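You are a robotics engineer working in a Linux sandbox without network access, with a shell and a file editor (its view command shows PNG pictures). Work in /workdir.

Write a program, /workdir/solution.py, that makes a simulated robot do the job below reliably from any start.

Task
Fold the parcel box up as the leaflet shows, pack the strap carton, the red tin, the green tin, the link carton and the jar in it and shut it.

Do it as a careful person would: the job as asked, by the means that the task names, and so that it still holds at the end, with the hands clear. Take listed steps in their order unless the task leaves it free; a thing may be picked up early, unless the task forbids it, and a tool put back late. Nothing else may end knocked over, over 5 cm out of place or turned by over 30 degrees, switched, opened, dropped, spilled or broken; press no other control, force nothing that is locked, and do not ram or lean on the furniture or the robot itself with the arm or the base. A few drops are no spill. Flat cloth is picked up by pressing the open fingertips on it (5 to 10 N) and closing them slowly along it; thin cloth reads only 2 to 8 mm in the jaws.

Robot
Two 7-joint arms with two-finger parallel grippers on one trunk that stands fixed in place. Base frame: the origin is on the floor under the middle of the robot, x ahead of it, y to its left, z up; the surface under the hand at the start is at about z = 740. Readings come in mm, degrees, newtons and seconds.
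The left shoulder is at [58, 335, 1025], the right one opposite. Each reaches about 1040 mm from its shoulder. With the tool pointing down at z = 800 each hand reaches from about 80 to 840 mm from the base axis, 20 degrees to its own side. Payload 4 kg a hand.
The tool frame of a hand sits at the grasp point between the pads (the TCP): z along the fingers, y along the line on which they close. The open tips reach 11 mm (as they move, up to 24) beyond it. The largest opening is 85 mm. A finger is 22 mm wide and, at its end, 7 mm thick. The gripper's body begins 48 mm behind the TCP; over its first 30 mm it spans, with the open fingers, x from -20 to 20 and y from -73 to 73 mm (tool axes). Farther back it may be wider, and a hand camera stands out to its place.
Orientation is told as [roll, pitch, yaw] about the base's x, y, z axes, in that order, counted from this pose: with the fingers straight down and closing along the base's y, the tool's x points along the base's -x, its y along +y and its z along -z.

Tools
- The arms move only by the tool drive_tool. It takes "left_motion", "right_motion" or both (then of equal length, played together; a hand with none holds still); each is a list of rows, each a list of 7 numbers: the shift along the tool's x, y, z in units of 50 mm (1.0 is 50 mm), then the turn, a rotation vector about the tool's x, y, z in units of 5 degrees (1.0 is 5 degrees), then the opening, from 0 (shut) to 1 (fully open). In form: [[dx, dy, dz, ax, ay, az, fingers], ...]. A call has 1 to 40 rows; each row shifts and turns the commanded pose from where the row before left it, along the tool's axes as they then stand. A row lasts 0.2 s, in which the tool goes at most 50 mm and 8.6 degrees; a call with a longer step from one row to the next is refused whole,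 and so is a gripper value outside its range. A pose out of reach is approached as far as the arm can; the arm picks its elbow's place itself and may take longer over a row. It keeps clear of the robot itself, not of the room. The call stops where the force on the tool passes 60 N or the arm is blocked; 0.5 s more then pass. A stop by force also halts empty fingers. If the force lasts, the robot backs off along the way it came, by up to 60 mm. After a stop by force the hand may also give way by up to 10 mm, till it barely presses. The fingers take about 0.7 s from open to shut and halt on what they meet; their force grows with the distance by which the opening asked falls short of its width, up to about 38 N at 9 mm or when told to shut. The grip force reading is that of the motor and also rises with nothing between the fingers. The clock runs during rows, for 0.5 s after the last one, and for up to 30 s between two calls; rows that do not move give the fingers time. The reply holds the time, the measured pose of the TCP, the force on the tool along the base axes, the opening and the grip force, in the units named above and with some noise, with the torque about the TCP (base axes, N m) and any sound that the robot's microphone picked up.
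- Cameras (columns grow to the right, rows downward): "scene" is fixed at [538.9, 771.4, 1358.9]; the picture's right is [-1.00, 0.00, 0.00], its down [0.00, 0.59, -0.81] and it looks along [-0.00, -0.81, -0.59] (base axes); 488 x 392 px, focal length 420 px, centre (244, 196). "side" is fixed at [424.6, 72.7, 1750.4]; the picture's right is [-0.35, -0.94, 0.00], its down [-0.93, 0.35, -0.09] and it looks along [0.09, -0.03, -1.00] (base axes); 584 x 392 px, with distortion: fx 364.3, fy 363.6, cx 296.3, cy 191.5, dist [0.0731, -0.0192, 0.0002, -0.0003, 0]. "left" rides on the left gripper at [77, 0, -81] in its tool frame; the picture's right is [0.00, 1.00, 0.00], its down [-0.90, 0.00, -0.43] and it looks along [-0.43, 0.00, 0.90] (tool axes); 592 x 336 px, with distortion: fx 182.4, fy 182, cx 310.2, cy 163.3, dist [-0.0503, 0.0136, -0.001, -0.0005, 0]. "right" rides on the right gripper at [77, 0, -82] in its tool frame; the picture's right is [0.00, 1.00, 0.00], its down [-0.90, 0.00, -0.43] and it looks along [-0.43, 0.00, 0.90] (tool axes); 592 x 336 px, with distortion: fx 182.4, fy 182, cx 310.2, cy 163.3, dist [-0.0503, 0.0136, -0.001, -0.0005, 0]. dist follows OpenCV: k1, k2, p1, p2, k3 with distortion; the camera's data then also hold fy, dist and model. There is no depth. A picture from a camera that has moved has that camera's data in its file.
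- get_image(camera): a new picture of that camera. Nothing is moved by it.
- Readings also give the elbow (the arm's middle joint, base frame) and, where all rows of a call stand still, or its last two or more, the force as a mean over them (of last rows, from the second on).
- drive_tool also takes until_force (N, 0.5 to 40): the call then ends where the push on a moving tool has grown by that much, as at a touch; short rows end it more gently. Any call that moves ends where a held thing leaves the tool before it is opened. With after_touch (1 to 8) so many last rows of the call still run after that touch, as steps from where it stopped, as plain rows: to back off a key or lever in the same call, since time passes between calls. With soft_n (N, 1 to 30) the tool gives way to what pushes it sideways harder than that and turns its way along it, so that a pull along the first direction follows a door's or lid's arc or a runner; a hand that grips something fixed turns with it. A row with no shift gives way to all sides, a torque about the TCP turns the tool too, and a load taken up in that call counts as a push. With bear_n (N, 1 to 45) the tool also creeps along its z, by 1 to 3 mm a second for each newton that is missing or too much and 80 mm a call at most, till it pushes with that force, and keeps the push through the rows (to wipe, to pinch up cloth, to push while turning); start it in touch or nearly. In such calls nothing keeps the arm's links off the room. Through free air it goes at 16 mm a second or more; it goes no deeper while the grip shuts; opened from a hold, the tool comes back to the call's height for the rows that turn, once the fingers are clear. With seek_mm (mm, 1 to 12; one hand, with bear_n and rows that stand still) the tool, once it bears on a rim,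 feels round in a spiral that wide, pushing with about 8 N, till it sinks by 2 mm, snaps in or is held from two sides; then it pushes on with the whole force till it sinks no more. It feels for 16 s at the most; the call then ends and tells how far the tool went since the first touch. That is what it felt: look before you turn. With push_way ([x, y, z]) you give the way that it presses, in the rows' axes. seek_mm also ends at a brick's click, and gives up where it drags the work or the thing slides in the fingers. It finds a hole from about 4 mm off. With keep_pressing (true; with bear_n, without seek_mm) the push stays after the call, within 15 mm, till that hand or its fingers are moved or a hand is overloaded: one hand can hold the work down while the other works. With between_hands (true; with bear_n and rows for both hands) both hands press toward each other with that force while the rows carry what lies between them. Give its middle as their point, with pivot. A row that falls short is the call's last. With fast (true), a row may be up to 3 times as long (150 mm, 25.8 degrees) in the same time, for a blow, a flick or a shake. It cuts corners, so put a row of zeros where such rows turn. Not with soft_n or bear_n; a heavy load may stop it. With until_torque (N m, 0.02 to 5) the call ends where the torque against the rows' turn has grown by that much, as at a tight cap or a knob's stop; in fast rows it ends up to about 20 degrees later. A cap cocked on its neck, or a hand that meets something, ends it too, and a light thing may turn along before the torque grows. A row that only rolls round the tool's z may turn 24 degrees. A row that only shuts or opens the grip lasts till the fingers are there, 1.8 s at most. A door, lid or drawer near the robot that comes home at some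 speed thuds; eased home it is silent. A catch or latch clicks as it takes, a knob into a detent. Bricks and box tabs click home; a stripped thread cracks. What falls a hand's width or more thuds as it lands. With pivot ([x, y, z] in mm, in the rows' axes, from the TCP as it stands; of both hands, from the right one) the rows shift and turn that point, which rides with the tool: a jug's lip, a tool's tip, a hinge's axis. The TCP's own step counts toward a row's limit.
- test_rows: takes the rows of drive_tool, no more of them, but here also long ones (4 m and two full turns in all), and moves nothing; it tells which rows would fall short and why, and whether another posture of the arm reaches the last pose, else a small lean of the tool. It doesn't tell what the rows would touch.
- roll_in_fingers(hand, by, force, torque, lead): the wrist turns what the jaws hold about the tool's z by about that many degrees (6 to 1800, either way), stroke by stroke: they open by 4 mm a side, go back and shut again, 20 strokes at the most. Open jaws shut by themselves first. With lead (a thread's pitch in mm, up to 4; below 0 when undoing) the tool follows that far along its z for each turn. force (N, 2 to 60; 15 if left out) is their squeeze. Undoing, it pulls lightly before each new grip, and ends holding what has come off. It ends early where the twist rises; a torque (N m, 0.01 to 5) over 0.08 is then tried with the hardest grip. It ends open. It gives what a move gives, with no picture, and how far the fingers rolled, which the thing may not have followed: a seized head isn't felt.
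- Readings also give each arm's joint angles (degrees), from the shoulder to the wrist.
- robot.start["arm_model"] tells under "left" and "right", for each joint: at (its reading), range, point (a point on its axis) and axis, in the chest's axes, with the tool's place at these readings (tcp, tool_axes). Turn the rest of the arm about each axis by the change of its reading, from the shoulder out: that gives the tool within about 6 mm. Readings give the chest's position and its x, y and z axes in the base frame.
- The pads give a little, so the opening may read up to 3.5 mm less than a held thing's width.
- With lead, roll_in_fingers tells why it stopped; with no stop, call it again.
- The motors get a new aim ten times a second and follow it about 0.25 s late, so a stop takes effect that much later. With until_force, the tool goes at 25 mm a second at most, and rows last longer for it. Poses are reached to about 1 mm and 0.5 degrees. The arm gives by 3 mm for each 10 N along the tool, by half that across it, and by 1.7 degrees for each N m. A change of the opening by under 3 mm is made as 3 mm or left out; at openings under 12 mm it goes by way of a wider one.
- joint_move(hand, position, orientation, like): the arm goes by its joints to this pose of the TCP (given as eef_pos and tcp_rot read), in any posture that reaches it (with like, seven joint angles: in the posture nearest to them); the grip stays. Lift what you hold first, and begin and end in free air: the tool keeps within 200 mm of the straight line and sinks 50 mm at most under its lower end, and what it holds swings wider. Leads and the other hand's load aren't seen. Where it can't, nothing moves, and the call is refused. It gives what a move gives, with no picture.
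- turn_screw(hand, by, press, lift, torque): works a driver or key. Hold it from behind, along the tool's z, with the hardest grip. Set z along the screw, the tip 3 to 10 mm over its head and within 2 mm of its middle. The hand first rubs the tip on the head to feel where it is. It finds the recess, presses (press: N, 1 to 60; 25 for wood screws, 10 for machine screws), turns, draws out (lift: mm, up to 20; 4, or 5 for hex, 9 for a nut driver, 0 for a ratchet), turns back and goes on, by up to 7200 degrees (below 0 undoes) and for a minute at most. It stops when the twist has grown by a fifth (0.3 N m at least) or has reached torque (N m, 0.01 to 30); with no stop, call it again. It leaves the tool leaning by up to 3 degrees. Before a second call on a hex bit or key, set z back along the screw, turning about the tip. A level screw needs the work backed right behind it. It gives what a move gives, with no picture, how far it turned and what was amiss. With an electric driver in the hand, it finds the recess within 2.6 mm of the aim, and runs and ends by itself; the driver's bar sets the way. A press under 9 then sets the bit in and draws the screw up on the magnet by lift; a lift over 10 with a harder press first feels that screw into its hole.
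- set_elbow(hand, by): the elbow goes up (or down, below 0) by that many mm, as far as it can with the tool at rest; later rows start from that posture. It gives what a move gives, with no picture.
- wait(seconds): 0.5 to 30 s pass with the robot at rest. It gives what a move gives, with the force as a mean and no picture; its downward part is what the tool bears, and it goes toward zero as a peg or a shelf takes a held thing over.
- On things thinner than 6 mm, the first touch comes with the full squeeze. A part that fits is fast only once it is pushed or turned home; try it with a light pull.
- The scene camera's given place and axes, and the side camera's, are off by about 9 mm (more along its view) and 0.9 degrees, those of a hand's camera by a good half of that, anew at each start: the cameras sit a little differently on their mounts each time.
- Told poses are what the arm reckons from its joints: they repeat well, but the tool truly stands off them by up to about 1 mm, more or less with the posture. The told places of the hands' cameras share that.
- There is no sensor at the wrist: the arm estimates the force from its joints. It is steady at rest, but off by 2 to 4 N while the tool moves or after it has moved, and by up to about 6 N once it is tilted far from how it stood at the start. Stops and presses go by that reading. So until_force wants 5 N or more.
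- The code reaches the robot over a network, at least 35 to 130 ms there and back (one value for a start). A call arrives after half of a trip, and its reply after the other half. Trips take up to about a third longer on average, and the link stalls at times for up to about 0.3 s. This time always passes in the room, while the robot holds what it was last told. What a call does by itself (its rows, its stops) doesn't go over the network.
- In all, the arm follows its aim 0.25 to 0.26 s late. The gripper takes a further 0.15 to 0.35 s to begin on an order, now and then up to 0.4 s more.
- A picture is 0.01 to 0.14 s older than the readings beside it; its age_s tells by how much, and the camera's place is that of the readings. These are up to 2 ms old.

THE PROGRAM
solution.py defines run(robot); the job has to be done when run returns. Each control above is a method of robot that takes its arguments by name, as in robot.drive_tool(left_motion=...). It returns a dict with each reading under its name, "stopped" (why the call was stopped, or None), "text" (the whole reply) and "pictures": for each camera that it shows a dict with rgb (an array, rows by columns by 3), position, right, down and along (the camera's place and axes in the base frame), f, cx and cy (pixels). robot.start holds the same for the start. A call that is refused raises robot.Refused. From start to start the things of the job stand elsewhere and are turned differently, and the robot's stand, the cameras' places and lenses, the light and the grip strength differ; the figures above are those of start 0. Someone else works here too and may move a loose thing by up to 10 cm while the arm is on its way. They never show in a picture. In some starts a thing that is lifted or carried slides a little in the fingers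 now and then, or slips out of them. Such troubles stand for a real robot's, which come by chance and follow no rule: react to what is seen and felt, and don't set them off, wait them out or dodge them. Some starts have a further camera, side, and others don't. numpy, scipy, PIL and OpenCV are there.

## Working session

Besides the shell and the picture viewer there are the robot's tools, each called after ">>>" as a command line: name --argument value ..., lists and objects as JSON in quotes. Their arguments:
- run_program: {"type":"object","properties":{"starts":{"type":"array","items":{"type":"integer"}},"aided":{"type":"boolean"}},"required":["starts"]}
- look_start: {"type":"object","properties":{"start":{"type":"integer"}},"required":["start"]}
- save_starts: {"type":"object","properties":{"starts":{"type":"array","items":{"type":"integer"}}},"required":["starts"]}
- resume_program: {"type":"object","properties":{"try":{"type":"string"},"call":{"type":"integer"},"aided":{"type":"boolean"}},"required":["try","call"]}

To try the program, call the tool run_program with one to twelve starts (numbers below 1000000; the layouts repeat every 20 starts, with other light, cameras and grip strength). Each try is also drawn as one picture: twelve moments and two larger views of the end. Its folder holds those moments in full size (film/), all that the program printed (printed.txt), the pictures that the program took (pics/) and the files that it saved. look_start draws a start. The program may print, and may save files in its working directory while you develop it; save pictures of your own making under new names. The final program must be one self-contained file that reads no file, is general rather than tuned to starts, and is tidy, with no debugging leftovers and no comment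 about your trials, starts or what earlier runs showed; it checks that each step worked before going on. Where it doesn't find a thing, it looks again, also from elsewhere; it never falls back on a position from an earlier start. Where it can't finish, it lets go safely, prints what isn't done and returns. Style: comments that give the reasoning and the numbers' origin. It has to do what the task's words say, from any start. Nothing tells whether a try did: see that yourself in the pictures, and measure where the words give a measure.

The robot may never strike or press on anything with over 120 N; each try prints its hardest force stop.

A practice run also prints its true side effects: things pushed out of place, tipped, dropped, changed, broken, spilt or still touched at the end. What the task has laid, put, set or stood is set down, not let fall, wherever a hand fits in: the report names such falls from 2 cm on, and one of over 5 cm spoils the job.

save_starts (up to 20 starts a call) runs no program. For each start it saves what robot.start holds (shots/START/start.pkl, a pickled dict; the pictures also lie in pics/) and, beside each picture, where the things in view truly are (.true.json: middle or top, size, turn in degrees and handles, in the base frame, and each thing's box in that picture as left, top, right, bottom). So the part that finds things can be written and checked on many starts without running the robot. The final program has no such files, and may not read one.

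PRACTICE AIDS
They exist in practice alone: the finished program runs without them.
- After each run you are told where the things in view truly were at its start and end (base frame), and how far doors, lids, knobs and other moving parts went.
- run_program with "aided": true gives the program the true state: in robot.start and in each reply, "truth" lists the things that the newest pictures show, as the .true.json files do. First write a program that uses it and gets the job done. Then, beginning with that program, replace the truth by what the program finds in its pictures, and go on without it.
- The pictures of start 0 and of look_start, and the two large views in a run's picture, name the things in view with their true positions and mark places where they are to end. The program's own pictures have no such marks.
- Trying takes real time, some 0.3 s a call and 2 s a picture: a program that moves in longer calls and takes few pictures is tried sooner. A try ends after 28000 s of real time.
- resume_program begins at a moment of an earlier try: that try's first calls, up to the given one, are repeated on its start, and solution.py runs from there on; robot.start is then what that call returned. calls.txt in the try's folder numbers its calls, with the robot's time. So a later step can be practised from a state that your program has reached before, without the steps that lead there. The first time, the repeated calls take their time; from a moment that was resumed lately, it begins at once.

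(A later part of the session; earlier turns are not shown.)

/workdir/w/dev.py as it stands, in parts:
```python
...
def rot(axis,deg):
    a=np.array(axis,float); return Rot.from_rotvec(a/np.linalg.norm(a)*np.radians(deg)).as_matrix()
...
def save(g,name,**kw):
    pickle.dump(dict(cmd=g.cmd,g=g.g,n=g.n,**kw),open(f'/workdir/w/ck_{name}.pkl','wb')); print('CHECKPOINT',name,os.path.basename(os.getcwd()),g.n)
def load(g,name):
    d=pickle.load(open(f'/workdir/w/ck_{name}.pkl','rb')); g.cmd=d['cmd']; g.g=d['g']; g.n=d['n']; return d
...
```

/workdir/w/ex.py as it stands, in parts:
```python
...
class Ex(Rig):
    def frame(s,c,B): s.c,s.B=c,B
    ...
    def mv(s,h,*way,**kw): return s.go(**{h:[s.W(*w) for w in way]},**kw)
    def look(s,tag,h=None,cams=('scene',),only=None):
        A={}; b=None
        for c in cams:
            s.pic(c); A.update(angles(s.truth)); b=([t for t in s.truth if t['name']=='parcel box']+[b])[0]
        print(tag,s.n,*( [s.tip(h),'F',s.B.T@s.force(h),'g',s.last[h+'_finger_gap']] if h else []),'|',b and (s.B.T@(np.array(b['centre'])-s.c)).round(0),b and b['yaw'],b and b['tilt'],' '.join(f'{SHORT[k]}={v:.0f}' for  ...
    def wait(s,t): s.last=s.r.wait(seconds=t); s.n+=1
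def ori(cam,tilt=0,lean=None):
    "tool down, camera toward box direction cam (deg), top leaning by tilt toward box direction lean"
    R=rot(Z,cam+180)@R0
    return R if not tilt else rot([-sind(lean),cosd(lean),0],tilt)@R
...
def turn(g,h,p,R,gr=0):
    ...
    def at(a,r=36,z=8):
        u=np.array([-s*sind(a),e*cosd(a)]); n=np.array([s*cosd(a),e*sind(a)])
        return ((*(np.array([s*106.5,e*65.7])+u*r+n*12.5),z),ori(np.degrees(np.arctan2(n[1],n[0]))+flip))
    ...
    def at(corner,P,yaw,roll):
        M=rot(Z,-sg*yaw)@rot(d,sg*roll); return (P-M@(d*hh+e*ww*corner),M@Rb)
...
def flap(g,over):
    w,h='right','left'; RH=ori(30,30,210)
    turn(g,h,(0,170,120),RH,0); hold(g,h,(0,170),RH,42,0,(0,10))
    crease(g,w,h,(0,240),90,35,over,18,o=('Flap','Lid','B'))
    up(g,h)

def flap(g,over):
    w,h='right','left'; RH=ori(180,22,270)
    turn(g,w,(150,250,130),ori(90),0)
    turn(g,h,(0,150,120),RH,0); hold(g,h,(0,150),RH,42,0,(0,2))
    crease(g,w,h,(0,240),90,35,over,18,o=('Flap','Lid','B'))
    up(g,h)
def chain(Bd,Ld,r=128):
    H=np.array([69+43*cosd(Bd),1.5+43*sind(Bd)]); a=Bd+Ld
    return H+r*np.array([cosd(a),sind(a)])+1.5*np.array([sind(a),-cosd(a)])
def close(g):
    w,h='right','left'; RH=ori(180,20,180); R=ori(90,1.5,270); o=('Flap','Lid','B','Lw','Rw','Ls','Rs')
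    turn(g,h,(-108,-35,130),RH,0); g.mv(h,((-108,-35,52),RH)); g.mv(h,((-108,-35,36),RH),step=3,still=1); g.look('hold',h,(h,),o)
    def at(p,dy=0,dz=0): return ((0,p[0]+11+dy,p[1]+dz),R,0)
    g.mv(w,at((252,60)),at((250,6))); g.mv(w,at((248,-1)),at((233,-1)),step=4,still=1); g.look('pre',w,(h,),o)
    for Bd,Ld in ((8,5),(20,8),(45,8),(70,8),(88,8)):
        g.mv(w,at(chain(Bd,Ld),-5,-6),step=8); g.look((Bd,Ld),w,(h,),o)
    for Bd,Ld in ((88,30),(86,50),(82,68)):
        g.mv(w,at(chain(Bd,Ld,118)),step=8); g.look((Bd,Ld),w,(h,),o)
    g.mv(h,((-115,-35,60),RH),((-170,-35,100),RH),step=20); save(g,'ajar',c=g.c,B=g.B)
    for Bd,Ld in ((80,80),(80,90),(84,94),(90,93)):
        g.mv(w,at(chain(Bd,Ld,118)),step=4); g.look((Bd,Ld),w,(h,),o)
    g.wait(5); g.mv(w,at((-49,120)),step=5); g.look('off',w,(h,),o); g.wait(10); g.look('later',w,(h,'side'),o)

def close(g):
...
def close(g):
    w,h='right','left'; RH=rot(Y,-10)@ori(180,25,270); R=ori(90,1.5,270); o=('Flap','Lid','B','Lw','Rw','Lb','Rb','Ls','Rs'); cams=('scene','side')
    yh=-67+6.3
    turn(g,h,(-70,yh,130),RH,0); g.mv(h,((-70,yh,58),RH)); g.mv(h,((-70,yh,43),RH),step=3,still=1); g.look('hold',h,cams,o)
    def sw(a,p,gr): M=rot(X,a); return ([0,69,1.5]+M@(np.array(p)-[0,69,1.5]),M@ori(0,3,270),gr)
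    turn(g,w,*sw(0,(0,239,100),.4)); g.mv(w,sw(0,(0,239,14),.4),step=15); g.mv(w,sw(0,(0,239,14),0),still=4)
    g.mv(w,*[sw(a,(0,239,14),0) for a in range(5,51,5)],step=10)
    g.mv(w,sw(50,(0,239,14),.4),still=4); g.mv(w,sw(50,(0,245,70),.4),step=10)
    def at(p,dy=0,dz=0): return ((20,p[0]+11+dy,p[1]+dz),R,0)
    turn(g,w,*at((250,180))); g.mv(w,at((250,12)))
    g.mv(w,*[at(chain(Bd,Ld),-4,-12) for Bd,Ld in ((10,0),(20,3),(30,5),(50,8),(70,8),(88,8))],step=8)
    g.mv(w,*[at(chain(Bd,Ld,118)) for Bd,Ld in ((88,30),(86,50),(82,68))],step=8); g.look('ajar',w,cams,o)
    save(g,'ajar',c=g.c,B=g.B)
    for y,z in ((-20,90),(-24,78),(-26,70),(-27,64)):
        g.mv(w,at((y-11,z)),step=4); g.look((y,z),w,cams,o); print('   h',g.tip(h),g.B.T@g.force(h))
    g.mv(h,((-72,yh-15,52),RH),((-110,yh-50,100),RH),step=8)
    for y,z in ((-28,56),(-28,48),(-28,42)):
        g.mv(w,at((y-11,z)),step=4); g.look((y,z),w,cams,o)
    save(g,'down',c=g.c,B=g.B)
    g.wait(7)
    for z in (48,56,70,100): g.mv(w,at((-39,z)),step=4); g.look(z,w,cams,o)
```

>>> resume_program --try "runs/030_start17" --call 231 --aided true

```text
start 17: the program ran to its end; ended at 499 s after 52 calls; force stops 0; side effects: none; picture: runs/034_start17/film.png
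truly, at the start (base frame, mm): parcel box middle [428.0, 11.0, 741.0], turned -94.0 degrees; strap carton middle [389.0, 269.0, 749.0], turned -45.0 degrees; parcel box inside top [430.0, 10.0, 743.0], turned -94.0 degrees; red tin middle [250.0, 263.0, 752.0], turned -135.0 degrees; green tin middle [291.0, -189.0, 752.0], turned 27.0 degrees; link carton middle [473.0, -269.0, 749.0], turned -45.0 degrees; jar middle [443.0, -204.0, 754.0], turned -139.0 degrees; parcel box right back ear middle [510.0, -123.0, 741.0], turned to 0.0 degrees (shut 90.0, open 0.0); parcel box left back ear middle [526.0, 132.0, 741.0], turned to 0.0 degrees (shut 90.0, open 0.0); parcel box right side middle [420.0, -117.0, 741.0], turned to 0.0 degrees (shut 90.0, open 0.0); parcel box left side middle [436.0, 138.0, 741.0], turned to 0.0 degrees (shut 90.0, open 0.0); parcel box right lid wing middle [599.0, -119.0, 741.0], turned to 0.0 degrees (shut 90.0, open 0.0); parcel box left lid wing middle [614.0, 117.0, 741.0], turned to 0.0 degrees (shut 90.0, open 0.0); parcel box right front ear middle [327.0, -111.0, 741.0], turned to -0.0 degrees (shut 90.0, open 0.0); parcel box left front ear middle [344.0, 144.0, 741.0], turned to -0.0 degrees (shut 90.0, open 0.0); parcel box back wall middle [519.0, 5.0, 741.0], turned to -0.0 degrees (shut 90.0, open 0.0)
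truly, at the end (base frame, mm): parcel box middle [350.0, 14.0, 742.0], turned -94.0 degrees; strap carton middle [389.0, 269.0, 749.0], turned -45.0 degrees; parcel box inside top [352.0, 13.0, 743.0], turned -94.0 degrees; red tin middle [250.0, 263.0, 752.0], turned -135.0 degrees; green tin middle [291.0, -189.0, 752.0], turned 27.0 degrees; link carton middle [473.0, -269.0, 749.0], turned -45.0 degrees; jar middle [443.0, -204.0, 754.0], turned -139.0 degrees; parcel box right back ear middle [412.0, -74.0, 764.0], turned to 85.0 degrees (shut 90.0, open 0.0); parcel box back wall middle [441.0, 7.0, 742.0], turned to -0.2 degrees (shut 90.0, open 0.0); parcel box wall top middle [284.0, 18.0, 785.0], turned to 87.3 degrees (shut 90.0, open 0.0); parcel box right side middle [342.0, -93.0, 763.0], turned to 89.0 degrees (shut 90.0, open 0.0); parcel box inner wall middle [288.0, 18.0, 764.0], turned to 91.7 degrees (shut 90.0, open 0.0); parcel box left back ear middle [423.0, 91.0, 764.0], turned to 85.6 degrees (shut 90.0, open 0.0); parcel box front wall middle [281.0, 19.0, 763.0], turned to 89.3 degrees (shut 90.0, open 0.0); parcel box left side middle [358.0, 120.0, 763.0], turned to 89.0 degrees (shut 90.0, open 0.0); parcel box lid middle [526.0, 1.0, 742.0], turned to 0.1 degrees (shut 90.0, open 0.0)
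truly, parts that move: parcel box right back ear turns from 90 (shut) to 0 (open) degrees: 0 at the start, 0 to 85.1 on the way, 85 at the end; parcel box left back ear turns from 90 (shut) to 0 (open) degrees: 0 at the start, 0 to 85.7 on the way, 85.6 at the end; parcel box right side turns from 90 (shut) to 0 (open) degrees: 0 at the start, 0 to 89 on the way, 89 at the end; parcel box left side turns from 90 (shut) to 0 (open) degrees: 0 at the start, 0 to 89 on the way, 89 at the end; parcel box right lid wing turns from 90 (shut) to 0 (open) degrees: 0 at the start, 0 to 94.5 on the way, 94.5 at the end; parcel box left lid wing turns from 90 (shut) to 0 (open) degrees: 0 at the start, 0 to 92.5 on the way, 92.5 at the end; parcel box right front ear turns from 90 (shut) to 0 (open) degrees: -0 at the start, -0 to 89.5 on the way, 89.5 at the end; parcel box left front ear turns from 90 (shut) to 0 (open) degrees: -0 at the start, -0 to -0 on the way, -0 at the end
  TXT ['left hand out of reach, approached as far as the arm can: row 1 (row 1: joint 4 at its end (1 is at the shoulder); short by 8.0 mm and 0.0 degrees)']
hold 236 [-70.4 -59.2  87.2] F [ 0.  -2.9  1.1] g 0.0 | [0. 0. 2.] -94.0 0 Ls=89 Flap=93 Lb=86 Lw=92
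  TXT ["right hand out of reach, approached as far as the arm can: row 20 (row 20: the arm would meet the robot's body; short by 5.0 mm and 2.0 degrees)"]
  TXT ["right hand out of reach, approached as far as the arm can: row 1 (row 1: the arm would meet the robot's body; short by 6.0 mm and 0.0 degrees)"]
ajar 248 [19.3 22.9 69.1] F [1.4 0.3 1.7] g 0.0 | [  1. -28.   2.] -94.0 0 Rb=85 Ls=89 Lb=86 Rs=89
CHECKPOINT ajar 034_start17 248
(-20, 90) 251 [19.5 17.7 54.7] F [ 0.4 -1.6  0.5] g 0.0 | [  1. -28.   2.] -94.0 0 Rb=85 Ls=89 Rs=89 Lb=86
   h [-70.1 -59.1  87.2] [-1.2 -1.5 -0.3]
(-24, 78) 254 [19.5 13.7 43.1] F [-0.4 -2.1  0. ] g 0.0 | [  1. -28.   2.] -94.0 0 Rb=85 Ls=89 Rs=89 Lb=86
   h [-70.1 -59.1  87.3] [-1.  -1.6 -0.4]
(-26, 70) 257 [19.5 11.3 35.2] F [-0.6 -0.5  0.4] g 0.0 | [  1. -28.   2.] -94.0 0 Rb=85 Ls=89 Rs=89 Lb=86
   h [-70.1 -59.1  87.3] [-1.  -1.4 -0.4]
(-27, 64) 260 [19.1 10.4 28.5] F [-0.8 -0.6  1.5] g 0.0 | [  1. -28.   2.] -94.0 0 Rb=85 Ls=89 Rs=89 Lb=86
   h [-70.1 -59.1  87.3] [-1.  -1.5 -0.4]
  TXT ['left hand out of reach, approached as far as the arm can: row 7 (row 7: joint 4 at its end (1 is at the shoulder); short by 9.0 mm and 0.0 degrees)']
(-28, 56) 264 [20.   8.9 21.4] F [ 0.7 -0.5  1.1] g 0.0 | [  1. -28.   2.] -94.0 0 Rb=85 Rs=89 Lb=86 Ls=89
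(-28, 48) 267 [19.4  9.  13. ] F [ 1.4 -1.7  2.2] g 0.0 | [  1. -28.   2.] -94.0 0 Rb=85 Rs=89 Lb=86 Ls=89
(-28, 42) 270 [19.7  8.7  7.1] F [ 2.  -3.3  2.4] g 0.0 | [  1. -28.   2.] -94.0 0 Rb=85 Rs=89 Lb=86 Ls=89
CHECKPOINT down 034_start17 270
48 274 [19.3  8.7 12.8] F [ 1.3 -2.7  2.2] g 0.0 | [  1. -28.   2.] -94.0 0 Rb=85 Rs=89 Lb=86 Ls=89
56 277 [19.2  9.1 21. ] F [ 1.  -3.8  2. ] g 0.0 | [  1. -28.   2.] -94.0 0 Rb=85 Rs=89 Lb=86 Ls=89
70 280 [18.9  9.6 34.9] F [ 0.2 -1.8  1.6] g 0.0 | [  1. -28.   2.] -94.0 0 Rb=85 Rs=89 Lb=86 Ls=89
100 283 [19.6 10.4 64.7] F [-1.4 -1.8  1.4] g 0.0 | [  1. -28.   2.] -94.0 0 Rb=85 Rs=89 Lb=86 Ls=89
```

```bash
cd /workdir; python3 - <<'E'
s=open('w/ex.py').read()
i=s.rindex('def close(g):'); t=s[i:]
t=t.replace("RH=rot(Y,-10)@ori(180,25,270)","RH=ori(270,10,180)").replace("yh=-67+6.3","yh=-69").replace("(-70,yh,43)","(-70,yh,39)").replace("at(p,dy=0,dz=0): return ((20,","at(p,dy=0,dz=0): return ((40,")
open('w/ex.py','w').write(s[:i]+t)
E
python3 - <<'E'
import pickle,numpy as np
np.set_printoptions(precision=2,suppress=True)
d=pickle.load(open('/workdir/shots/17/start.pkl','rb'))
print(d['arm_model'])
E
```

```text
{'left': {'at': [-12.6, 30.06, -49.64, 78.1, 22.66, 81.99, 143.76], 'range': [[-175.0, 175.0], [-126.0, 126.0], [-175.0, 175.0], [2.0, 145.0], [-175.0, 175.0], [-117.0, 117.0], [-175.0, 175.0]], 'point': [[60.0, 330.0, -128.4], [58.8, 335.2, 0.0], [160.3, 364.5, 182.1], [259.9, 382.5, 366.6], [423.2, 255.5, 340.1], [507.7, 193.4, 325.4], [507.7, 193.2, 157.9]], 'axis': [[0.0, 0.0, -1.0], [-0.2182, 0.9759, 0.0], [0.4888, 0.1093, 0.8655], [0.5023, 0.7759, -0.3817], [0.7988, -0.5854, -0.1389], [0.5911, 0.8066, -0.0001], [0.0003, -0.0003, -1.0]], 'slides': [False, False, False, False, False, False, False], 'tcp': [507.7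, 193.2, 15.9], 'tool_axes': [[-1.0, -0.0001, -0.0003], [-0.0001, 1.0, -0.0003], [0.0003, -0.0003, -1.0]]}, 'right': {'at': [-21.8, 32.29, -59.83, 84.28, 27.98, 79.47, 140.7], 'range': [[-175.0, 175.0], [-126.0, 126.0], [-175.0, 175.0], [2.0, 145.0], [-175.0, 175.0], [-117.0, 117.0], [-175.0, 175.0]], 'point': [[60.0, -330.0, -128.4], [58.0, -335.0, 0.0], [160.0, -382.6, 177.8], [261.2, -419.7, 358.6], [416.8, -285.3, 323.5], [497.3, -219.3, 304.1], [497.1, -219.1, 136.6]], 'axis': [[0.0, 0.0, 1.0], [0.3713, 0.9285, 0.0], [-0.496, 0.1984, -0.8453], [-0.492, 0.738, 0.4619], [-0.7613, -0.622, 0.1828], [-0.6326, 0.7745, 0.0007], [0.0004, -0.0006, 1.0]], 'slides': [False, False, False, False, False, False, False], 'tcp': [497.1, -219.0, -5.4], 'tool_axes': [[-1.0, 0.0011, 0.0004], [0.0011, 1.0, 0.0006], [-0.0004, 0.0006, -1.0]]}}
```

>>> resume_program --try "runs/030_start17" --call 231 --aided true

```text
start 17: the program ran to its end; ended at 507 s after 52 calls; force stops 0; side effects: post lid is still touched; picture: runs/035_start17/film.png
truly, at the start (base frame, mm): parcel box middle [428.0, 11.0, 741.0], turned -94.0 degrees; strap carton middle [389.0, 269.0, 749.0], turned -45.0 degrees; parcel box inside top [430.0, 10.0, 743.0], turned -94.0 degrees; red tin middle [250.0, 263.0, 752.0], turned -135.0 degrees; green tin middle [291.0, -189.0, 752.0], turned 27.0 degrees; link carton middle [473.0, -269.0, 749.0], turned -45.0 degrees; jar middle [443.0, -204.0, 754.0], turned -139.0 degrees; parcel box right back ear middle [510.0, -123.0, 741.0], turned to 0.0 degrees (shut 90.0, open 0.0); parcel box left back ear middle [526.0, 132.0, 741.0], turned to 0.0 degrees (shut 90.0, open 0.0); parcel box right side middle [420.0, -117.0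, 741.0], turned to 0.0 degrees (shut 90.0, open 0.0); parcel box left side middle [436.0, 138.0, 741.0], turned to 0.0 degrees (shut 90.0, open 0.0); parcel box right lid wing middle [599.0, -119.0, 741.0], turned to 0.0 degrees (shut 90.0, open 0.0); parcel box left lid wing middle [614.0, 117.0, 741.0], turned to 0.0 degrees (shut 90.0, open 0.0); parcel box right front ear middle [327.0, -111.0, 741.0], turned to -0.0 degrees (shut 90.0, open 0.0); parcel box left front ear middle [344.0, 144.0, 741.0], turned to -0.0 degrees (shut 90.0, open 0.0); parcel box back wall middle [519.0, 5.0, 741.0], turned to -0.0 degrees (shut 90.0, open 0.0)
truly, at the end (base frame, mm): parcel box middle [368.0, 14.0, 741.0], turned -96.0 degrees; strap carton middle [389.0, 269.0, 749.0], turned -45.0 degrees; parcel box inside top [369.0, 13.0, 743.0], turned -96.0 degrees; red tin middle [250.0, 263.0, 752.0], turned -135.0 degrees; green tin middle [291.0, -189.0, 752.0], turned 27.0 degrees; link carton middle [473.0, -269.0, 749.0], turned -45.0 degrees; jar middle [443.0, -204.0, 754.0], turned -139.0 degrees; parcel box lid flap middle [322.0, 18.0, 829.0], turned to 92.7 degrees (shut 90.0, open 0.0); parcel box lid middle [385.0, 12.0, 814.0], turned to 68.8 degrees (shut 90.0, open 0.0); parcel box right lid wing middle [365.0, -87.0, 801.0], turned to 94.4 degrees (shut 90.0, open 0.0); parcel box wall top middle [302.0, 21.0, 785.0], turned to 87.6 degrees (shut 90.0, open 0.0); parcel box inner wall middle [306.0, 20.0, 764.0], turned to 91.4 degrees (shut 90.0, open 0.0); parcel box front wall middle [299.0, 21.0, 763.0], turned to 89.3 degrees (shut 90.0, open 0.0); parcel box right side middle [356.0, -93.0, 763.0], turned to 89.3 degrees (shut 90.0, open 0.0);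 parcel box left lid wing middle [386.0, 114.0, 801.0], turned to 92.4 degrees (shut 90.0, open 0.0); parcel box right back ear middle [425.0, -75.0, 763.0], turned to 89.0 degrees (shut 90.0, open 0.0)
truly, parts that move: parcel box right back ear turns from 90 (shut) to 0 (open) degrees: 0 at the start, 0 to 89.6 on the way, 89 at the end; parcel box left back ear turns from 90 (shut) to 0 (open) degrees: 0 at the start, 0 to 89.3 on the way, 89.3 at the end; parcel box right side turns from 90 (shut) to 0 (open) degrees: 0 at the start, 0 to 89.3 on the way, 89.3 at the end; parcel box left side turns from 90 (shut) to 0 (open) degrees: 0 at the start, 0 to 89.1 on the way, 89.1 at the end; parcel box right lid wing turns from 90 (shut) to 0 (open) degrees: 0 at the start, 0 to 94.5 on the way, 94.4 at the end; parcel box left lid wing turns from 90 (shut) to 0 (open) degrees: 0 at the start, 0 to 92.5 on the way, 92.4 at the end; parcel box right front ear turns from 90 (shut) to 0 (open) degrees: -0 at the start, -0 to 90.2 on the way, 89.5 at the end; parcel box left front ear turns from 90 (shut) to 0 (open) degrees: -0 at the start, -0 to -0 on the way, -0 at the end
hold 236 [-72.  -67.8  45.8] F [-3.7 -1.3 19. ] g 0.0 | [0. 0. 2.] -94.0 0 Ls=89 Flap=93 Lb=86 Lw=92
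ajar 248 [ 39.2 -15.6 105.6] F [0.9 1.1 2.1] g 0.0 | [ 2. -2.  1.] -95.0 0 Flap=96 Lid=57 Lw=92 Ls=89 Rw=94
CHECKPOINT ajar 035_start17 248
(-20, 90) 251 [ 39.2 -20.1  91.1] F [ 1.2 -1.2  2.6] g 0.0 | [ 2. -2.  1.] -95.0 0 Flap=102 Lid=65 Lw=92 Rw=94 Ls=89
   h [-70.6 -67.6  45.8] [-0.5 -1.8 19.1]
(-24, 78) 254 [ 39.8 -24.   78.7] F [-0.5 -0.7  2.2] g 0.0 | [ 2. -2.  1.] -95.0 0 Flap=104 Lid=72 Lw=92 Rw=94 Ls=89
   h [-70.5 -67.7  45.8] [-0.3 -1.7 19. ]
(-26, 70) 257 [ 38.9 -25.9  71.5] F [-0.2 -0.7  4.4] g 0.0 | [ 2. -2.  1.] -95.0 0 Lid=76 Flap=104 Lw=92 Rw=94 Ls=89
   h [-70.5 -67.6  45.8] [-0.3 -1.7 19. ]
(-27, 64) 260 [ 39.3 -26.3  66.3] F [0.3 0.1 6.5] g 0.0 | [ 2. -2.  1.] -95.0 0 Lid=80 Flap=102 Lw=92 Rw=94 Ls=89
   h [-70.7 -68.4  45.8] [-0.3 -3.1 20.4]
(-28, 56) 264 [ 39.6 -28.1  56.4] F [ 0.4 -2.   2.8] g 0.0 | [-1. -6.  1.] -94.0 0 Lid=84 Flap=94 Rw=94 Rs=89 Rb=90
(-28, 48) 267 [ 39.7 -28.4  48.8] F [ 0.8 -1.5  4.3] g 0.0 | [-1. -6.  1.] -94.0 0 Lid=89 Flap=93 Rw=94 Rs=89 Rb=90
(-28, 42) 270 [ 39.2 -27.8  43. ] F [ 1.9 -2.3  5.4] g 0.0 | [-1. -6.  1.] -94.0 0 Lid=92 Flap=93 Rw=94 Rs=89 Rb=90
CHECKPOINT down 035_start17 270
48 274 [ 39.4 -28.   49. ] F [ 0.2 -0.9  2.4] g 0.0 | [-1. -6.  1.] -94.0 0 Lid=89 Flap=93 Rw=94 Rs=89 Rb=90
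56 277 [ 39.6 -27.4  57.6] F [ 0.8 -0.3  3.2] g 0.0 | [-1. -6.  1.] -94.0 0 Lid=85 Flap=93 Rw=94 Rs=89 Rb=89
70 280 [ 39.  -27.7  70.9] F [ 1.  -0.4  2.3] g 0.0 | [-1. -7.  1.] -95.0 0 Lid=81 Flap=93 Rw=94 Rs=89 Rb=89
100 283 [ 39.5 -27.7 100.4] F [ 0.4 -1.2  2.4] g 0.0 | [ -0. -10.   1.] -96.0 0 Flap=93 Lid=69 Rw=94 Rs=89 Lw=92
```

```bash
cd /workdir; cat >> w/ex.py <<'E'

def liftback(g):
    w,h='right','left'; RH=ori(180,20,180); R=ori(90,1.5,270); o=('Flap','Lid','B','Lw','Rw'); cams=('scene','side')
    turn(g,h,(-109,-35,130),RH,0); g.mv(h,((-109,-35,52),RH)); g.mv(h,((-109,-35,36),RH),step=3,still=1)
    def sw(a,p,gr): M=rot(X,a); return ([0,69,1.5]+M@(np.array(p)-[0,69,1.5]),M@ori(0,3,270),gr)
    turn(g,w,*sw(0,(0,243,100),.55)); g.mv(w,sw(0,(0,243,14),.55),step=15); g.mv(w,sw(0,(0,240,14),0),still=4)
    g.mv(w,*[sw(a,(0,239,14),0) for a in range(5,46,5)],step=10)
    g.mv(w,sw(45,(0,239,14),.55),still=4); g.mv(w,sw(45,(0,245,70),.55),step=10)
    def at(p,dy=0,dz=0): return ((0,p[0]+11+dy,p[1]+dz),R,0)
    turn(g,w,*at((260,180))); g.mv(w,at((260,12))); g.look('rel',w,cams,o)
    g.mv(w,*[at(chain(Bd,Ld),-4,-12) for Bd,Ld in ((10,0),(20,3),(30,5),(50,8),(70,8),(88,8))],step=8)
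    g.wait(6); g.mv(w,*[at(chain(Bd,Ld),-4,-12) for Bd,Ld in ((70,5),(50,0))],at((190,110)),at((190,220)),step=8); g.look('up',w,cams,o)
    save(g,'backup',c=g.c,B=g.B)
def shutZ(g):
    w,h='right','left'; R=ori(0); o=('Flap','Lid','B','Lw','Rw'); cams=('scene','side')
    def V(yf,yb,z): return ((0,(yf+yb)/2,z),R,(yb-yf)/85.3)
    turn(g,w,*V(110,195,220)); g.mv(w,V(110,195,125),step=15)
    def back(Bd,Ld,r): p=chain(Bd,Ld,r); return V(p[0]-85,p[0],p[1])
    for a in ((70,8,112),(88,10,112),(90,30,100),(90,45,90),(90,58,78),(90,68,66)):
        g.mv(w,back(*a),step=8); g.look(a,w,cams,o)
    for a in ((-70,5,69),(-60,5,69),(-53,5,69),(-53,5,63),(-54,5,57),(-58,5,52),(-70,5,50),(-75,5,47)):
        g.mv(w,V(*a),step=3,still=2); g.look(a,w,cams,o)
    save(g,'tucked',c=g.c,B=g.B)
    for z in (55,70,110): g.mv(w,V(-75,5,z),step=4); g.look(z,w,cams,o)
    g.mv(h,((-115,-35,60),ori(180,20,180)),((-170,-35,100),ori(180,20,180)),step=20); g.wait(20); g.look('end',w,cams,o)
E
cat > solution.py <<'E'
import sys; sys.path.insert(0,'/workdir/w')
from ex import *
def run(robot):
    g=Ex(robot); d=load(g,'wings'); g.frame(d['c'],d['B'])
    flap(g,112); liftback(g); shutZ(g)
E
```

```text
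(no output)
```

>>> resume_program --try "runs/029_start17" --call 210 --aided true

```text
start 17: the program ran to its end; ended at 542 s after 94 calls; force stops 0; side effects: none; picture: runs/036_start17/film.png
truly, at the start (base frame, mm): parcel box middle [428.0, 11.0, 741.0], turned -94.0 degrees; strap carton middle [389.0, 269.0, 749.0], turned -45.0 degrees; parcel box inside top [430.0, 10.0, 743.0], turned -94.0 degrees; red tin middle [250.0, 263.0, 752.0], turned -135.0 degrees; green tin middle [291.0, -189.0, 752.0], turned 27.0 degrees; link carton middle [473.0, -269.0, 749.0], turned -45.0 degrees; jar middle [443.0, -204.0, 754.0], turned -139.0 degrees; parcel box right back ear middle [510.0, -123.0, 741.0], turned to 0.0 degrees (shut 90.0, open 0.0); parcel box left back ear middle [526.0, 132.0, 741.0], turned to 0.0 degrees (shut 90.0, open 0.0); parcel box right side middle [420.0, -117.0, 741.0], turned to 0.0 degrees (shut 90.0, open 0.0); parcel box left side middle [436.0, 138.0, 741.0], turned to 0.0 degrees (shut 90.0, open 0.0); parcel box right lid wing middle [599.0, -119.0, 741.0], turned to 0.0 degrees (shut 90.0, open 0.0); parcel box left lid wing middle [614.0, 117.0, 741.0], turned to 0.0 degrees (shut 90.0, open 0.0); parcel box right front ear middle [327.0, -111.0, 741.0], turned to -0.0 degrees (shut 90.0, open 0.0); parcel box left front ear middle [344.0, 144.0, 741.0], turned to -0.0 degrees (shut 90.0, open 0.0); parcel box back wall middle [519.0, 5.0, 741.0], turned to -0.0 degrees (shut 90.0, open 0.0)
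truly, at the end (base frame, mm): parcel box middle [374.0, 11.0, 741.0], turned -97.0 degrees; strap carton middle [389.0, 269.0, 749.0], turned -45.0 degrees; parcel box inside top [376.0, 10.0, 743.0], turned -97.0 degrees; red tin middle [250.0, 263.0, 752.0], turned -135.0 degrees; green tin middle [291.0, -189.0, 752.0], turned 27.0 degrees; link carton middle [473.0, -269.0, 749.0], turned -45.0 degrees; jar middle [443.0, -204.0, 754.0], turned -139.0 degrees; parcel box wall top middle [309.0, 19.0, 785.0], turned to 87.2 degrees (shut 90.0, open 0.0); parcel box inner wall middle [313.0, 19.0, 764.0], turned to 91.8 degrees (shut 90.0, open 0.0); parcel box front wall middle [306.0, 20.0, 763.0], turned to 89.3 degrees (shut 90.0, open 0.0); parcel box left side middle [388.0, 117.0, 763.0], turned to 88.9 degrees (shut 90.0, open 0.0); parcel box right side middle [360.0, -95.0, 763.0], turned to 89.0 degrees (shut 90.0, open 0.0); parcel box lid middle [487.0, -4.0, 834.0], turned to 34.5 degrees (shut 90.0, open 0.0); parcel box lid flap middle [487.0, -4.0, 906.0], turned to 68.2 degrees (shut 90.0, open 0.0); parcel box back wall middle [459.0, 0.0, 756.0], turned to 43.2 degrees (shut 90.0, open 0.0); parcel box left lid wing middle [486.0, 98.0, 840.0], turned to 91.7 degrees (shut 90.0, open 0.0)
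truly, parts that move: parcel box right back ear turns from 90 (shut) to 0 (open) degrees: 0 at the start, 0 to 85.1 on the way, 85.1 at the end; parcel box left back ear turns from 90 (shut) to 0 (open) degrees: 0 at the start, 0 to 91.2 on the way, 86.3 at the end; parcel box right side turns from 90 (shut) to 0 (open) degrees: 0 at the start, 0 to 89.1 on the way, 89 at the end; parcel box left side turns from 90 (shut) to 0 (open) degrees: 0 at the start, 0 to 89 on the way, 88.9 at the end; parcel box right lid wing turns from 90 (shut) to 0 (open) degrees: 0 at the start, 0 to 94.5 on the way, 94.5 at the end; parcel box left lid wing turns from 90 (shut) to 0 (open) degrees: 0 at the start, 0 to 92.5 on the way, 91.7 at the end; parcel box right front ear turns from 90 (shut) to 0 (open) degrees: -0 at the start, -0 to 89.5 on the way, 89.5 at the end; parcel box left front ear turns from 90 (shut) to 0 (open) degrees: -0 at the start, -0 to 89.5 on the way, 89.5 at the end
pre 219 [  5.1 285.8   4.4] F [ 0.1 22.2  2.7] g 0.0 | [0. 0. 1.] -95.0 0 Flap=7
arc 221 [  4.6 270.9  29.6] F [5.1 9.7 6.8] g 0.0 | [0. 0. 2.] -95.0 0 Flap=58
lifted 223 [ -0.9 294.3   6. ] F [ 0.3 -1.4  1.7] g 0.0 | [-0.  4.  1.] -95.0 0 Flap=25
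over 226 [ -0.4 243.4  26.4] F [0.5 3.3 1.6] g 0.0 | [1. 4. 2.] -95.0 0 Flap=116
rest 228 [ -0.8 271.4 110.8] F [-0.  -0.9  0.5] g 0.0 | [1. 4. 2.] -95.0 0 Flap=68
rel 242 [ -0.9 272.1  13.6] F [ 0.7 -1.9  2.5] g 0.0 | [1. 4. 2.] -95.0 0 Flap=68 Lw=92
up 247 [  0.  201.4 223.2] F [ 1.  -3.1  1.6] g 0.0 | [ 2. -1.  2.] -97.0 0 Flap=68 Lw=92 B=43
CHECKPOINT backup 036_start17 247
(70, 8, 112) 252 [ -2.6  68.5 160.3] F [-3.6  1.8 11.1] g 85.5 | [ 2. -1.  1.] -97.0 0 Flap=88 Lid=36 Lw=92
(88, 10, 112) 255 [ -2.1  14.8 160.4] F [-0.5 -0.7  6.1] g 85.1 | [ 2. -2.  1.] -98.0 0 Flap=75 Lid=52 Lw=92
(90, 30, 100) 258 [ -2.5 -18.5 140.4] F [-1.8  2.  13.5] g 86.5 | [ 2. -2.  1.] -98.0 0 Flap=72 Lw=92 Lid=70
(90, 45, 90) 261 [ -0.6 -35.8 112.5] F [-1.6 -3.8  4.4] g 85.5 | [ 2. -2.  1.] -98.0 0 Flap=112 Lw=92 Lid=70
(90, 58, 78) 264 [ -1.1 -38.6  89.4] F [ 0.2 -1.2  3.2] g 85.1 | [ 2. -2.  2.] -98.0 0 Lw=92
(90, 68, 66) 267 [ -0.9 -33.   72.7] F [-0.8 -0.9  3.1] g 85.1 | [ 3. -1.  2.] -98.0 0 B=44
(-70, 5, 69) 270 [ -1.  -31.5  70.7] F [ 0.3 -1.   2.6] g 75.2 | [ 3. -1.  2.] -98.0 0 B=44
(-60, 5, 69) 273 [ -0.8 -27.   71.3] F [ 1.2 -1.3  1.8] g 65.3 | [ 3. -1.  2.] -98.0 0 B=44
(-53, 5, 69) 276 [ -0.9 -24.2  71.3] F [ 1.  -1.7  1.7] g 58.1 | [ 3. -1.  2.] -98.0 0 B=44
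(-53, 5, 63) 279 [ -0.9 -23.5  65.1] F [ 0.4 -2.2  1.2] g 58.1 | [ 3. -1.  2.] -98.0 0 B=44
(-54, 5, 57) 282 [ -0.8 -23.8  58.9] F [ 0.6 -2.3  2.1] g 58.1 | [ 3. -1.  2.] -98.0 0 B=44
(-58, 5, 52) 285 [ -1.2 -26.3  54.1] F [-1.1 -1.9  1.8] g 63.4 | [ 3. -1.  2.] -98.0 0 B=44
(-70, 5, 50) 288 [ -1.1 -32.2  52.2] F [-0.2 -1.2  2.7] g 75.2 | [ 3. -1.  2.] -98.0 0 B=44
(-75, 5, 47) 291 [ -0.5 -34.7  49. ] F [ 0.8 -1.1  2.2] g 79.9 | [ 3. -1.  2.] -98.0 0 B=44
CHECKPOINT tucked 036_start17 291
55 294 [ -0.5 -35.2  56.4] F [ 1.6 -2.3  1.3] g 79.9 | [ 3. -1.  2.] -98.0 0 B=44
70 297 [ -1.  -34.9  72. ] F [ 0.7 -3.   0.5] g 79.9 | [ 3. -1.  2.] -98.0 0 B=44
110 300 [ -0.5 -35.  111.8] F [ 0.8 -1.6 -0.1] g 79.9 | [ 3. -1.  2.] -98.0 0 Lw=92 Lid=35
end 304 [ -0.6 -34.7 112.4] F [ 0.9 -1.7  0.1] g 79.9 | [ 2. -1.  1.] -97.0 0 Lid=34 Flap=68
```

```bash
cd /workdir; ls runs/036_start17/pics | head -60 | tr '\n' ' '; cat w/mont.py
```

```text
265_left.json 265_left.png 267_left.json 267_left.png 270_left.json 270_left.png 273_left.json 273_left.png 275_left.json 275_left.png 290_scene.json 290_scene.png 291_side.json 291_side.png 295_scene.json 295_scene.png 296_side.json 296_side.png 300_scene.json 300_scene.png 301_side.json 301_side.png 303_scene.json 303_scene.png 304_side.json 304_side.png 306_scene.json 306_scene.png 307_side.json 307_side.png 309_scene.json 309_scene.png 310_side.json 310_side.png 312_scene.json 312_scene.png 313_side.json 313_side.png 315_scene.json 315_scene.png 316_side.json 316_side.png 318_scene.json 318_scene.png 319_side.json 319_side.png 321_scene.json 321_scene.png 322_side.json 322_side.png 324_scene.json 324_scene.png 325_side.json 325_side.png 327_scene.json 327_scene.png 328_side.json 328_side.png 330_scene.json 330_scene.png import sys,glob,os
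from PIL import Image, ImageDraw
# mont.py run cols scale pattern [l t r b]
d=sorted(glob.glob('/workdir/runs/*'))[-1] if sys.argv[1]=='.' else glob.glob(f'/workdir/runs/{sys.argv[1]}*')[0]
cols=int(sys.argv[2]); s=float(sys.argv[3])
fs=sorted(f for p in sys.argv[4].split(',') for f in glob.glob(f'{d}/{p}.png'))
ims=[Image.open(f).convert('RGB') for f in fs]
if len(sys.argv)>5: ims=[i.crop(tuple(int(a) for a in sys.argv[5:9])) for i in ims]
ims=[i.resize((int(i.width*s),int(i.height*s)),Image.BICUBIC) for i in ims]
w=max(i.width for i in ims); h=max(i.height for i in ims)
M=Image.new('RGB',(w*min(cols,len(ims)),h*((len(ims)+cols-1)//cols)))
for k,(i,f) in enumerate(zip(ims,fs)):
    ImageDraw.Draw(i).text((3,3),os.path.basename(f)[:-4],fill=(255,255,0)); M.paste(i,((k%cols)*w,(k//cols)*h))
M.save('/workdir/w/a.png'); print(M.size,len(fs))
```

```bash
cd /workdir; python3 w/mont.py . 3 1.0 '29[05]_scene,30[0369]_scene,312_scene'
```

```text
Traceback (most recent call last):
  File "/workdir/w/mont.py", line 10, in <module>
    w=max(i.width for i in ims); h=max(i.height for i in ims)
ValueError: max() iterable argument is empty
```

View /workdir/w/a.png

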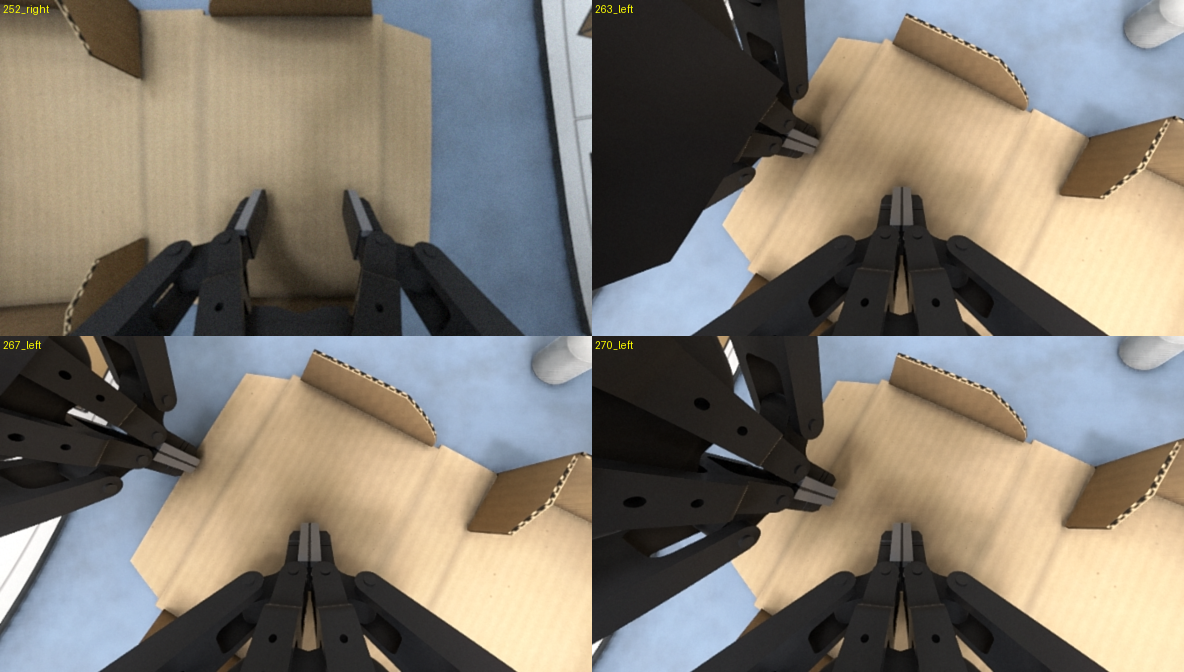

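```bash
cd /workdir; python3 w/mont.py . 3 0.9 'pics/29[05]_scene,pics/30[0369]_scene'
```

```text
(1317, 704) 6
```

View /workdir/w/a.png

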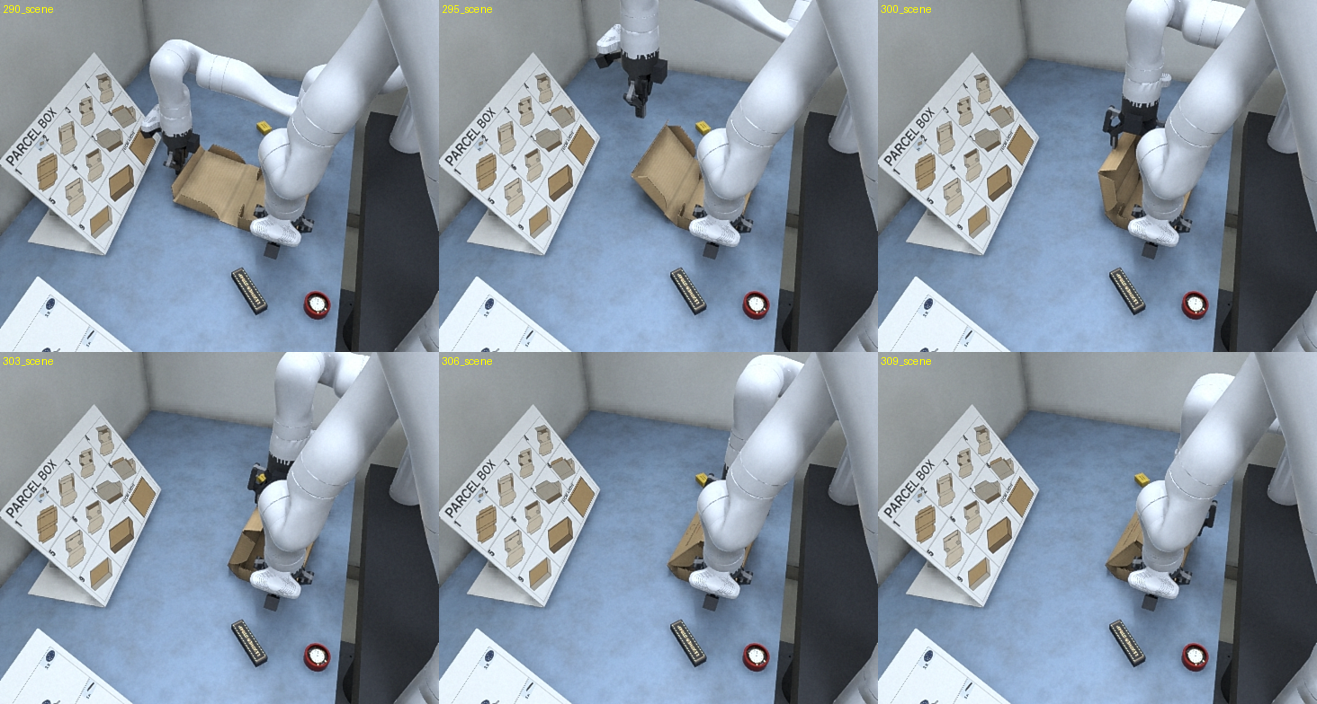

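```bash
cd /workdir; cat >> w/ex.py <<'E'

def shutZ(g):
    w,h='right','left'; R=ori(0); RC=ori(90,1.5,270); o=('Flap','Lid','B','Lw','Rw'); cams=('scene','side')
    def at(p,dy=0,dz=0): return ((0,p[0]+11+dy,p[1]+dz),RC,0)
    g.mv(w,at((225,200)),at((225,85)))
    g.mv(w,at((195,95)),at((165,122)),at((130,143)),at((95,154)),at((60,158)),*[at(chain(Bd,Ld,116)) for Bd,Ld in ((90,25),(90,45),(90,64))],step=8); g.look('ajar',w,cams,o)
    g.wait(6); g.mv(w,*[at(chain(Bd,Ld,116)) for Bd,Ld in ((90,45),(80,38),(65,35),(50,30))],at((130,220)),step=8); g.look('rest',w,cams,o)
    save(g,'upright',c=g.c,B=g.B)
    def V(yf,yb,z): return ((0,(yf+yb)/2,z),R,(yb-yf)/85.3)
    turn(g,w,*V(35,120,220)); g.mv(w,V(35,120,146),step=15)
    def back(Bd,Ld,r): p=chain(Bd,Ld,r); return V(p[0]-85,p[0],p[1])
    for a in ((65,38,112),(80,38,110),(90,40,100),(90,50,88),(90,60,76),(90,68,66)):
        g.mv(w,back(*a),step=8); g.look(a,w,cams,o)
    for a in ((-70,5,69),(-60,5,69),(-53,5,69),(-53,5,63),(-54,5,57),(-58,5,52),(-70,5,50),(-75,5,47)):
        g.mv(w,V(*a),step=3,still=2); g.look(a,w,cams,o)
    save(g,'tucked',c=g.c,B=g.B)
    for z in (55,70,110): g.mv(w,V(-75,5,z),step=4); g.look(z,w,cams,o)
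    g.mv(h,((-115,-35,60),ori(180,20,180)),((-170,-35,100),ori(180,20,180)),step=20); g.wait(20); g.look('end',w,cams,o)
E
cat > solution.py <<'E'
import sys; sys.path.insert(0,'/workdir/w')
from ex import *
def run(robot):
    g=Ex(robot); d=load(g,'backup'); g.frame(d['c']+d['B']@[2,-1,0],rot(Z,-97))
    shutZ(g)
E
```

```text
(no output)
```

>>> resume_program --try "runs/036_start17" --call 247 --aided true

```text
start 17: the program ran to its end; ended at 567 s after 66 calls; force stops 0; side effects: none; picture: runs/037_start17/film.png
truly, at the start (base frame, mm): parcel box middle [428.0, 11.0, 741.0], turned -94.0 degrees; strap carton middle [389.0, 269.0, 749.0], turned -45.0 degrees; parcel box inside top [430.0, 10.0, 743.0], turned -94.0 degrees; red tin middle [250.0, 263.0, 752.0], turned -135.0 degrees; green tin middle [291.0, -189.0, 752.0], turned 27.0 degrees; link carton middle [473.0, -269.0, 749.0], turned -45.0 degrees; jar middle [443.0, -204.0, 754.0], turned -139.0 degrees; parcel box right back ear middle [510.0, -123.0, 741.0], turned to 0.0 degrees (shut 90.0, open 0.0); parcel box left back ear middle [526.0, 132.0, 741.0], turned to 0.0 degrees (shut 90.0, open 0.0); parcel box right side middle [420.0, -117.0, 741.0], turned to 0.0 degrees (shut 90.0, open 0.0); parcel box left side middle [436.0, 138.0, 741.0], turned to 0.0 degrees (shut 90.0, open 0.0); parcel box right lid wing middle [599.0, -119.0, 741.0], turned to 0.0 degrees (shut 90.0, open 0.0); parcel box left lid wing middle [614.0, 117.0, 741.0], turned to 0.0 degrees (shut 90.0, open 0.0); parcel box right front ear middle [327.0, -111.0, 741.0], turned to -0.0 degrees (shut 90.0, open 0.0); parcel box left front ear middle [344.0, 144.0, 741.0], turned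 to -0.0 degrees (shut 90.0, open 0.0); parcel box back wall middle [519.0, 5.0, 741.0], turned to -0.0 degrees (shut 90.0, open 0.0)
truly, at the end (base frame, mm): parcel box middle [372.0, 10.0, 741.0], turned -99.0 degrees; strap carton middle [389.0, 269.0, 749.0], turned -45.0 degrees; parcel box inside top [374.0, 10.0, 743.0], turned -99.0 degrees; red tin middle [250.0, 263.0, 752.0], turned -135.0 degrees; green tin middle [291.0, -189.0, 752.0], turned 27.0 degrees; link carton middle [473.0, -269.0, 749.0], turned -45.0 degrees; jar middle [443.0, -204.0, 754.0], turned -139.0 degrees; parcel box lid flap middle [316.0, 19.0, 788.0], turned to 90.9 degrees (shut 90.0, open 0.0); parcel box lid middle [380.0, 9.0, 795.0], turned to 84.6 degrees (shut 90.0, open 0.0); parcel box wall top middle [307.0, 20.0, 785.0], turned to 87.2 degrees (shut 90.0, open 0.0); parcel box inner wall middle [310.0, 19.0, 764.0], turned to 91.9 degrees (shut 90.0, open 0.0); parcel box front wall middle [303.0, 20.0, 763.0], turned to 89.3 degrees (shut 90.0, open 0.0); parcel box left lid wing middle [390.0, 109.0, 779.0], turned to 94.5 degrees (shut 90.0, open 0.0); parcel box left side middle [388.0, 116.0, 763.0], turned to 88.9 degrees (shut 90.0, open 0.0); parcel box right lid wing middle [360.0, -90.0, 779.0], turned to 94.4 degrees (shut 90.0, open 0.0); parcel box back wall middle [442.0, -1.0, 763.0], turned to 86.2 degrees (shut 90.0, open 0.0)
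truly, parts that move: parcel box right back ear turns from 90 (shut) to 0 (open) degrees: 0 at the start, 0 to 85.1 on the way, 85.1 at the end; parcel box left back ear turns from 90 (shut) to 0 (open) degrees: 0 at the start, 0 to 90.1 on the way, 89.2 at the end; parcel box right side turns from 90 (shut) to 0 (open) degrees: 0 at the start, 0 to 89.1 on the way, 89 at the end; parcel box left side turns from 90 (shut) to 0 (open) degrees: 0 at the start, 0 to 89 on the way, 88.9 at the end; parcel box right lid wing turns from 90 (shut) to 0 (open) degrees: 0 at the start, 0 to 94.5 on the way, 94.4 at the end; parcel box left lid wing turns from 90 (shut) to 0 (open) degrees: 0 at the start, 0 to 109.8 on the way, 94.5 at the end; parcel box right front ear turns from 90 (shut) to 0 (open) degrees: -0 at the start, -0 to 89.5 on the way, 89.5 at the end; parcel box left front ear turns from 90 (shut) to 0 (open) degrees: -0 at the start, -0 to 89.5 on the way, 89.5 at the end
ajar 252 [ -0.8 -22.4 100.4] F [2.2 0.9 3.3] g 0.0 | [ 1. -1.  2.] -98.0 0 Lw=92 Flap=68 Lid=61
rest 256 [ -0.  142.5 223.9] F [-0.1 -0.3  1.4] g 0.0 | [ 1. -1.  2.] -98.0 0 Flap=68 Lw=92 Lid=34
CHECKPOINT upright 037_start17 256
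(65, 38, 112) 261 [ -0.8  22.2 153.6] F [ 0.2 -1.9  1.2] g 85.1 | [ 1. -1.  2.] -98.0 0 Flap=68 Lid=38 Lw=92 Rw=94
(80, 38, 110) 264 [ -0.8 -15.6 144.6] F [ 0.1 -2.5  3.2] g 85.1 | [ 1. -1.  2.] -98.0 0 Flap=68 Lw=92 Lid=44
(90, 40, 100) 267 [ -1.  -35.7 125.1] F [ 0.5 -1.8  0.6] g 85.1 | [ 1. -1.  2.] -98.0 0 Flap=68 Lw=92 Lid=51
(90, 50, 88) 270 [ -0.5 -39.3 105.6] F [0.6 0.4 3.1] g 85.1 | [ 1. -1.  2.] -98.0 0 Flap=68 Lw=92 Lid=55
(90, 60, 76) 273 [ -1.  -37.4  87.2] F [-1.4 -0.1  2.9] g 85.1 | [ 1. -1.  2.] -98.0 0 Flap=68 Lw=92 Lid=59
(90, 68, 66) 276 [ -1.5 -33.   74.7] F [-1.2 -1.4  3.5] g 85.1 | [ 1. -1.  1.] -98.0 0 Flap=68 Lw=92 Lid=63
(-70, 5, 69) 279 [ -0.6 -27.   75.2] F [-1.3  3.9  5.3] g 77.2 | [ 1. -2.  1.] -99.0 0 Flap=85 Lid=60 Lw=92 Rw=94
(-60, 5, 69) 282 [ -0.2 -24.5  73.6] F [-0.8 -0.5  4.6] g 65.7 | [ 1. -2.  1.] -99.0 0 Flap=100 Lid=64 Lw=93 Rw=94
(-53, 5, 69) 285 [ -0.3 -21.2  74.3] F [-0.4 -0.1  4.3] g 58.1 | [ 1. -2.  1.] -99.0 0 Flap=116 Lid=64 Lw=93 Rw=94
(-53, 5, 63) 288 [ -0.1 -21.   71.9] F [ 2.2 -2.8 12.3] g 58.4 | [ 1. -2.  1.] -99.0 0 Flap=116 Lid=68 Lw=95 Rw=94
(-54, 5, 57) 291 [ -0.6 -21.7  63.5] F [ 1.3 -3.4  9.7] g 61.1 | [ 1. -2.  1.] -99.0 0 Flap=109 Lid=78 Lw=100 B=85
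(-58, 5, 52) 294 [ -0.9 -24.3  58.7] F [ 1.8 -1.4  9.2] g 64.4 | [ 1. -2.  1.] -99.0 0 Lid=82 Flap=99 Lw=104
(-70, 5, 50) 297 [ -1.  -29.6  56.5] F [1.6 1.  8.3] g 75.9 | [ 1. -2.  1.] -99.0 0 Flap=91 Lid=83 Lw=106
(-75, 5, 47) 300 [ -0.9 -32.1  54.3] F [2.3 0.3 9.4] g 80.9 | [ 1. -2.  1.] -99.0 0 Flap=91 Lid=85 Lw=110
CHECKPOINT tucked 037_start17 300
55 303 [ -1.1 -33.9  58. ] F [1.7 0.6 0.9] g 79.9 | [ 1. -2.  2.] -99.0 0 Flap=91 Lid=85 Lw=110
70 306 [ -1.1 -34.5  73.5] F [0.5 0.2 1.7] g 79.9 | [ 1. -2.  2.] -99.0 0 Flap=91 Lid=85 Lw=110
110 309 [ -0.8 -33.8 113.8] F [ 1.7 -0.9  1.8] g 79.9 | [ 1. -2.  2.] -99.0 0 Lw=109 Lid=85 Flap=91
end 313 [ -0.8 -33.6 113.5] F [ 1.2 -0.3  1.9] g 79.9 | [ 1. -2.  1.] -99.0 0 Flap=91 Lid=85 Lw=94
```

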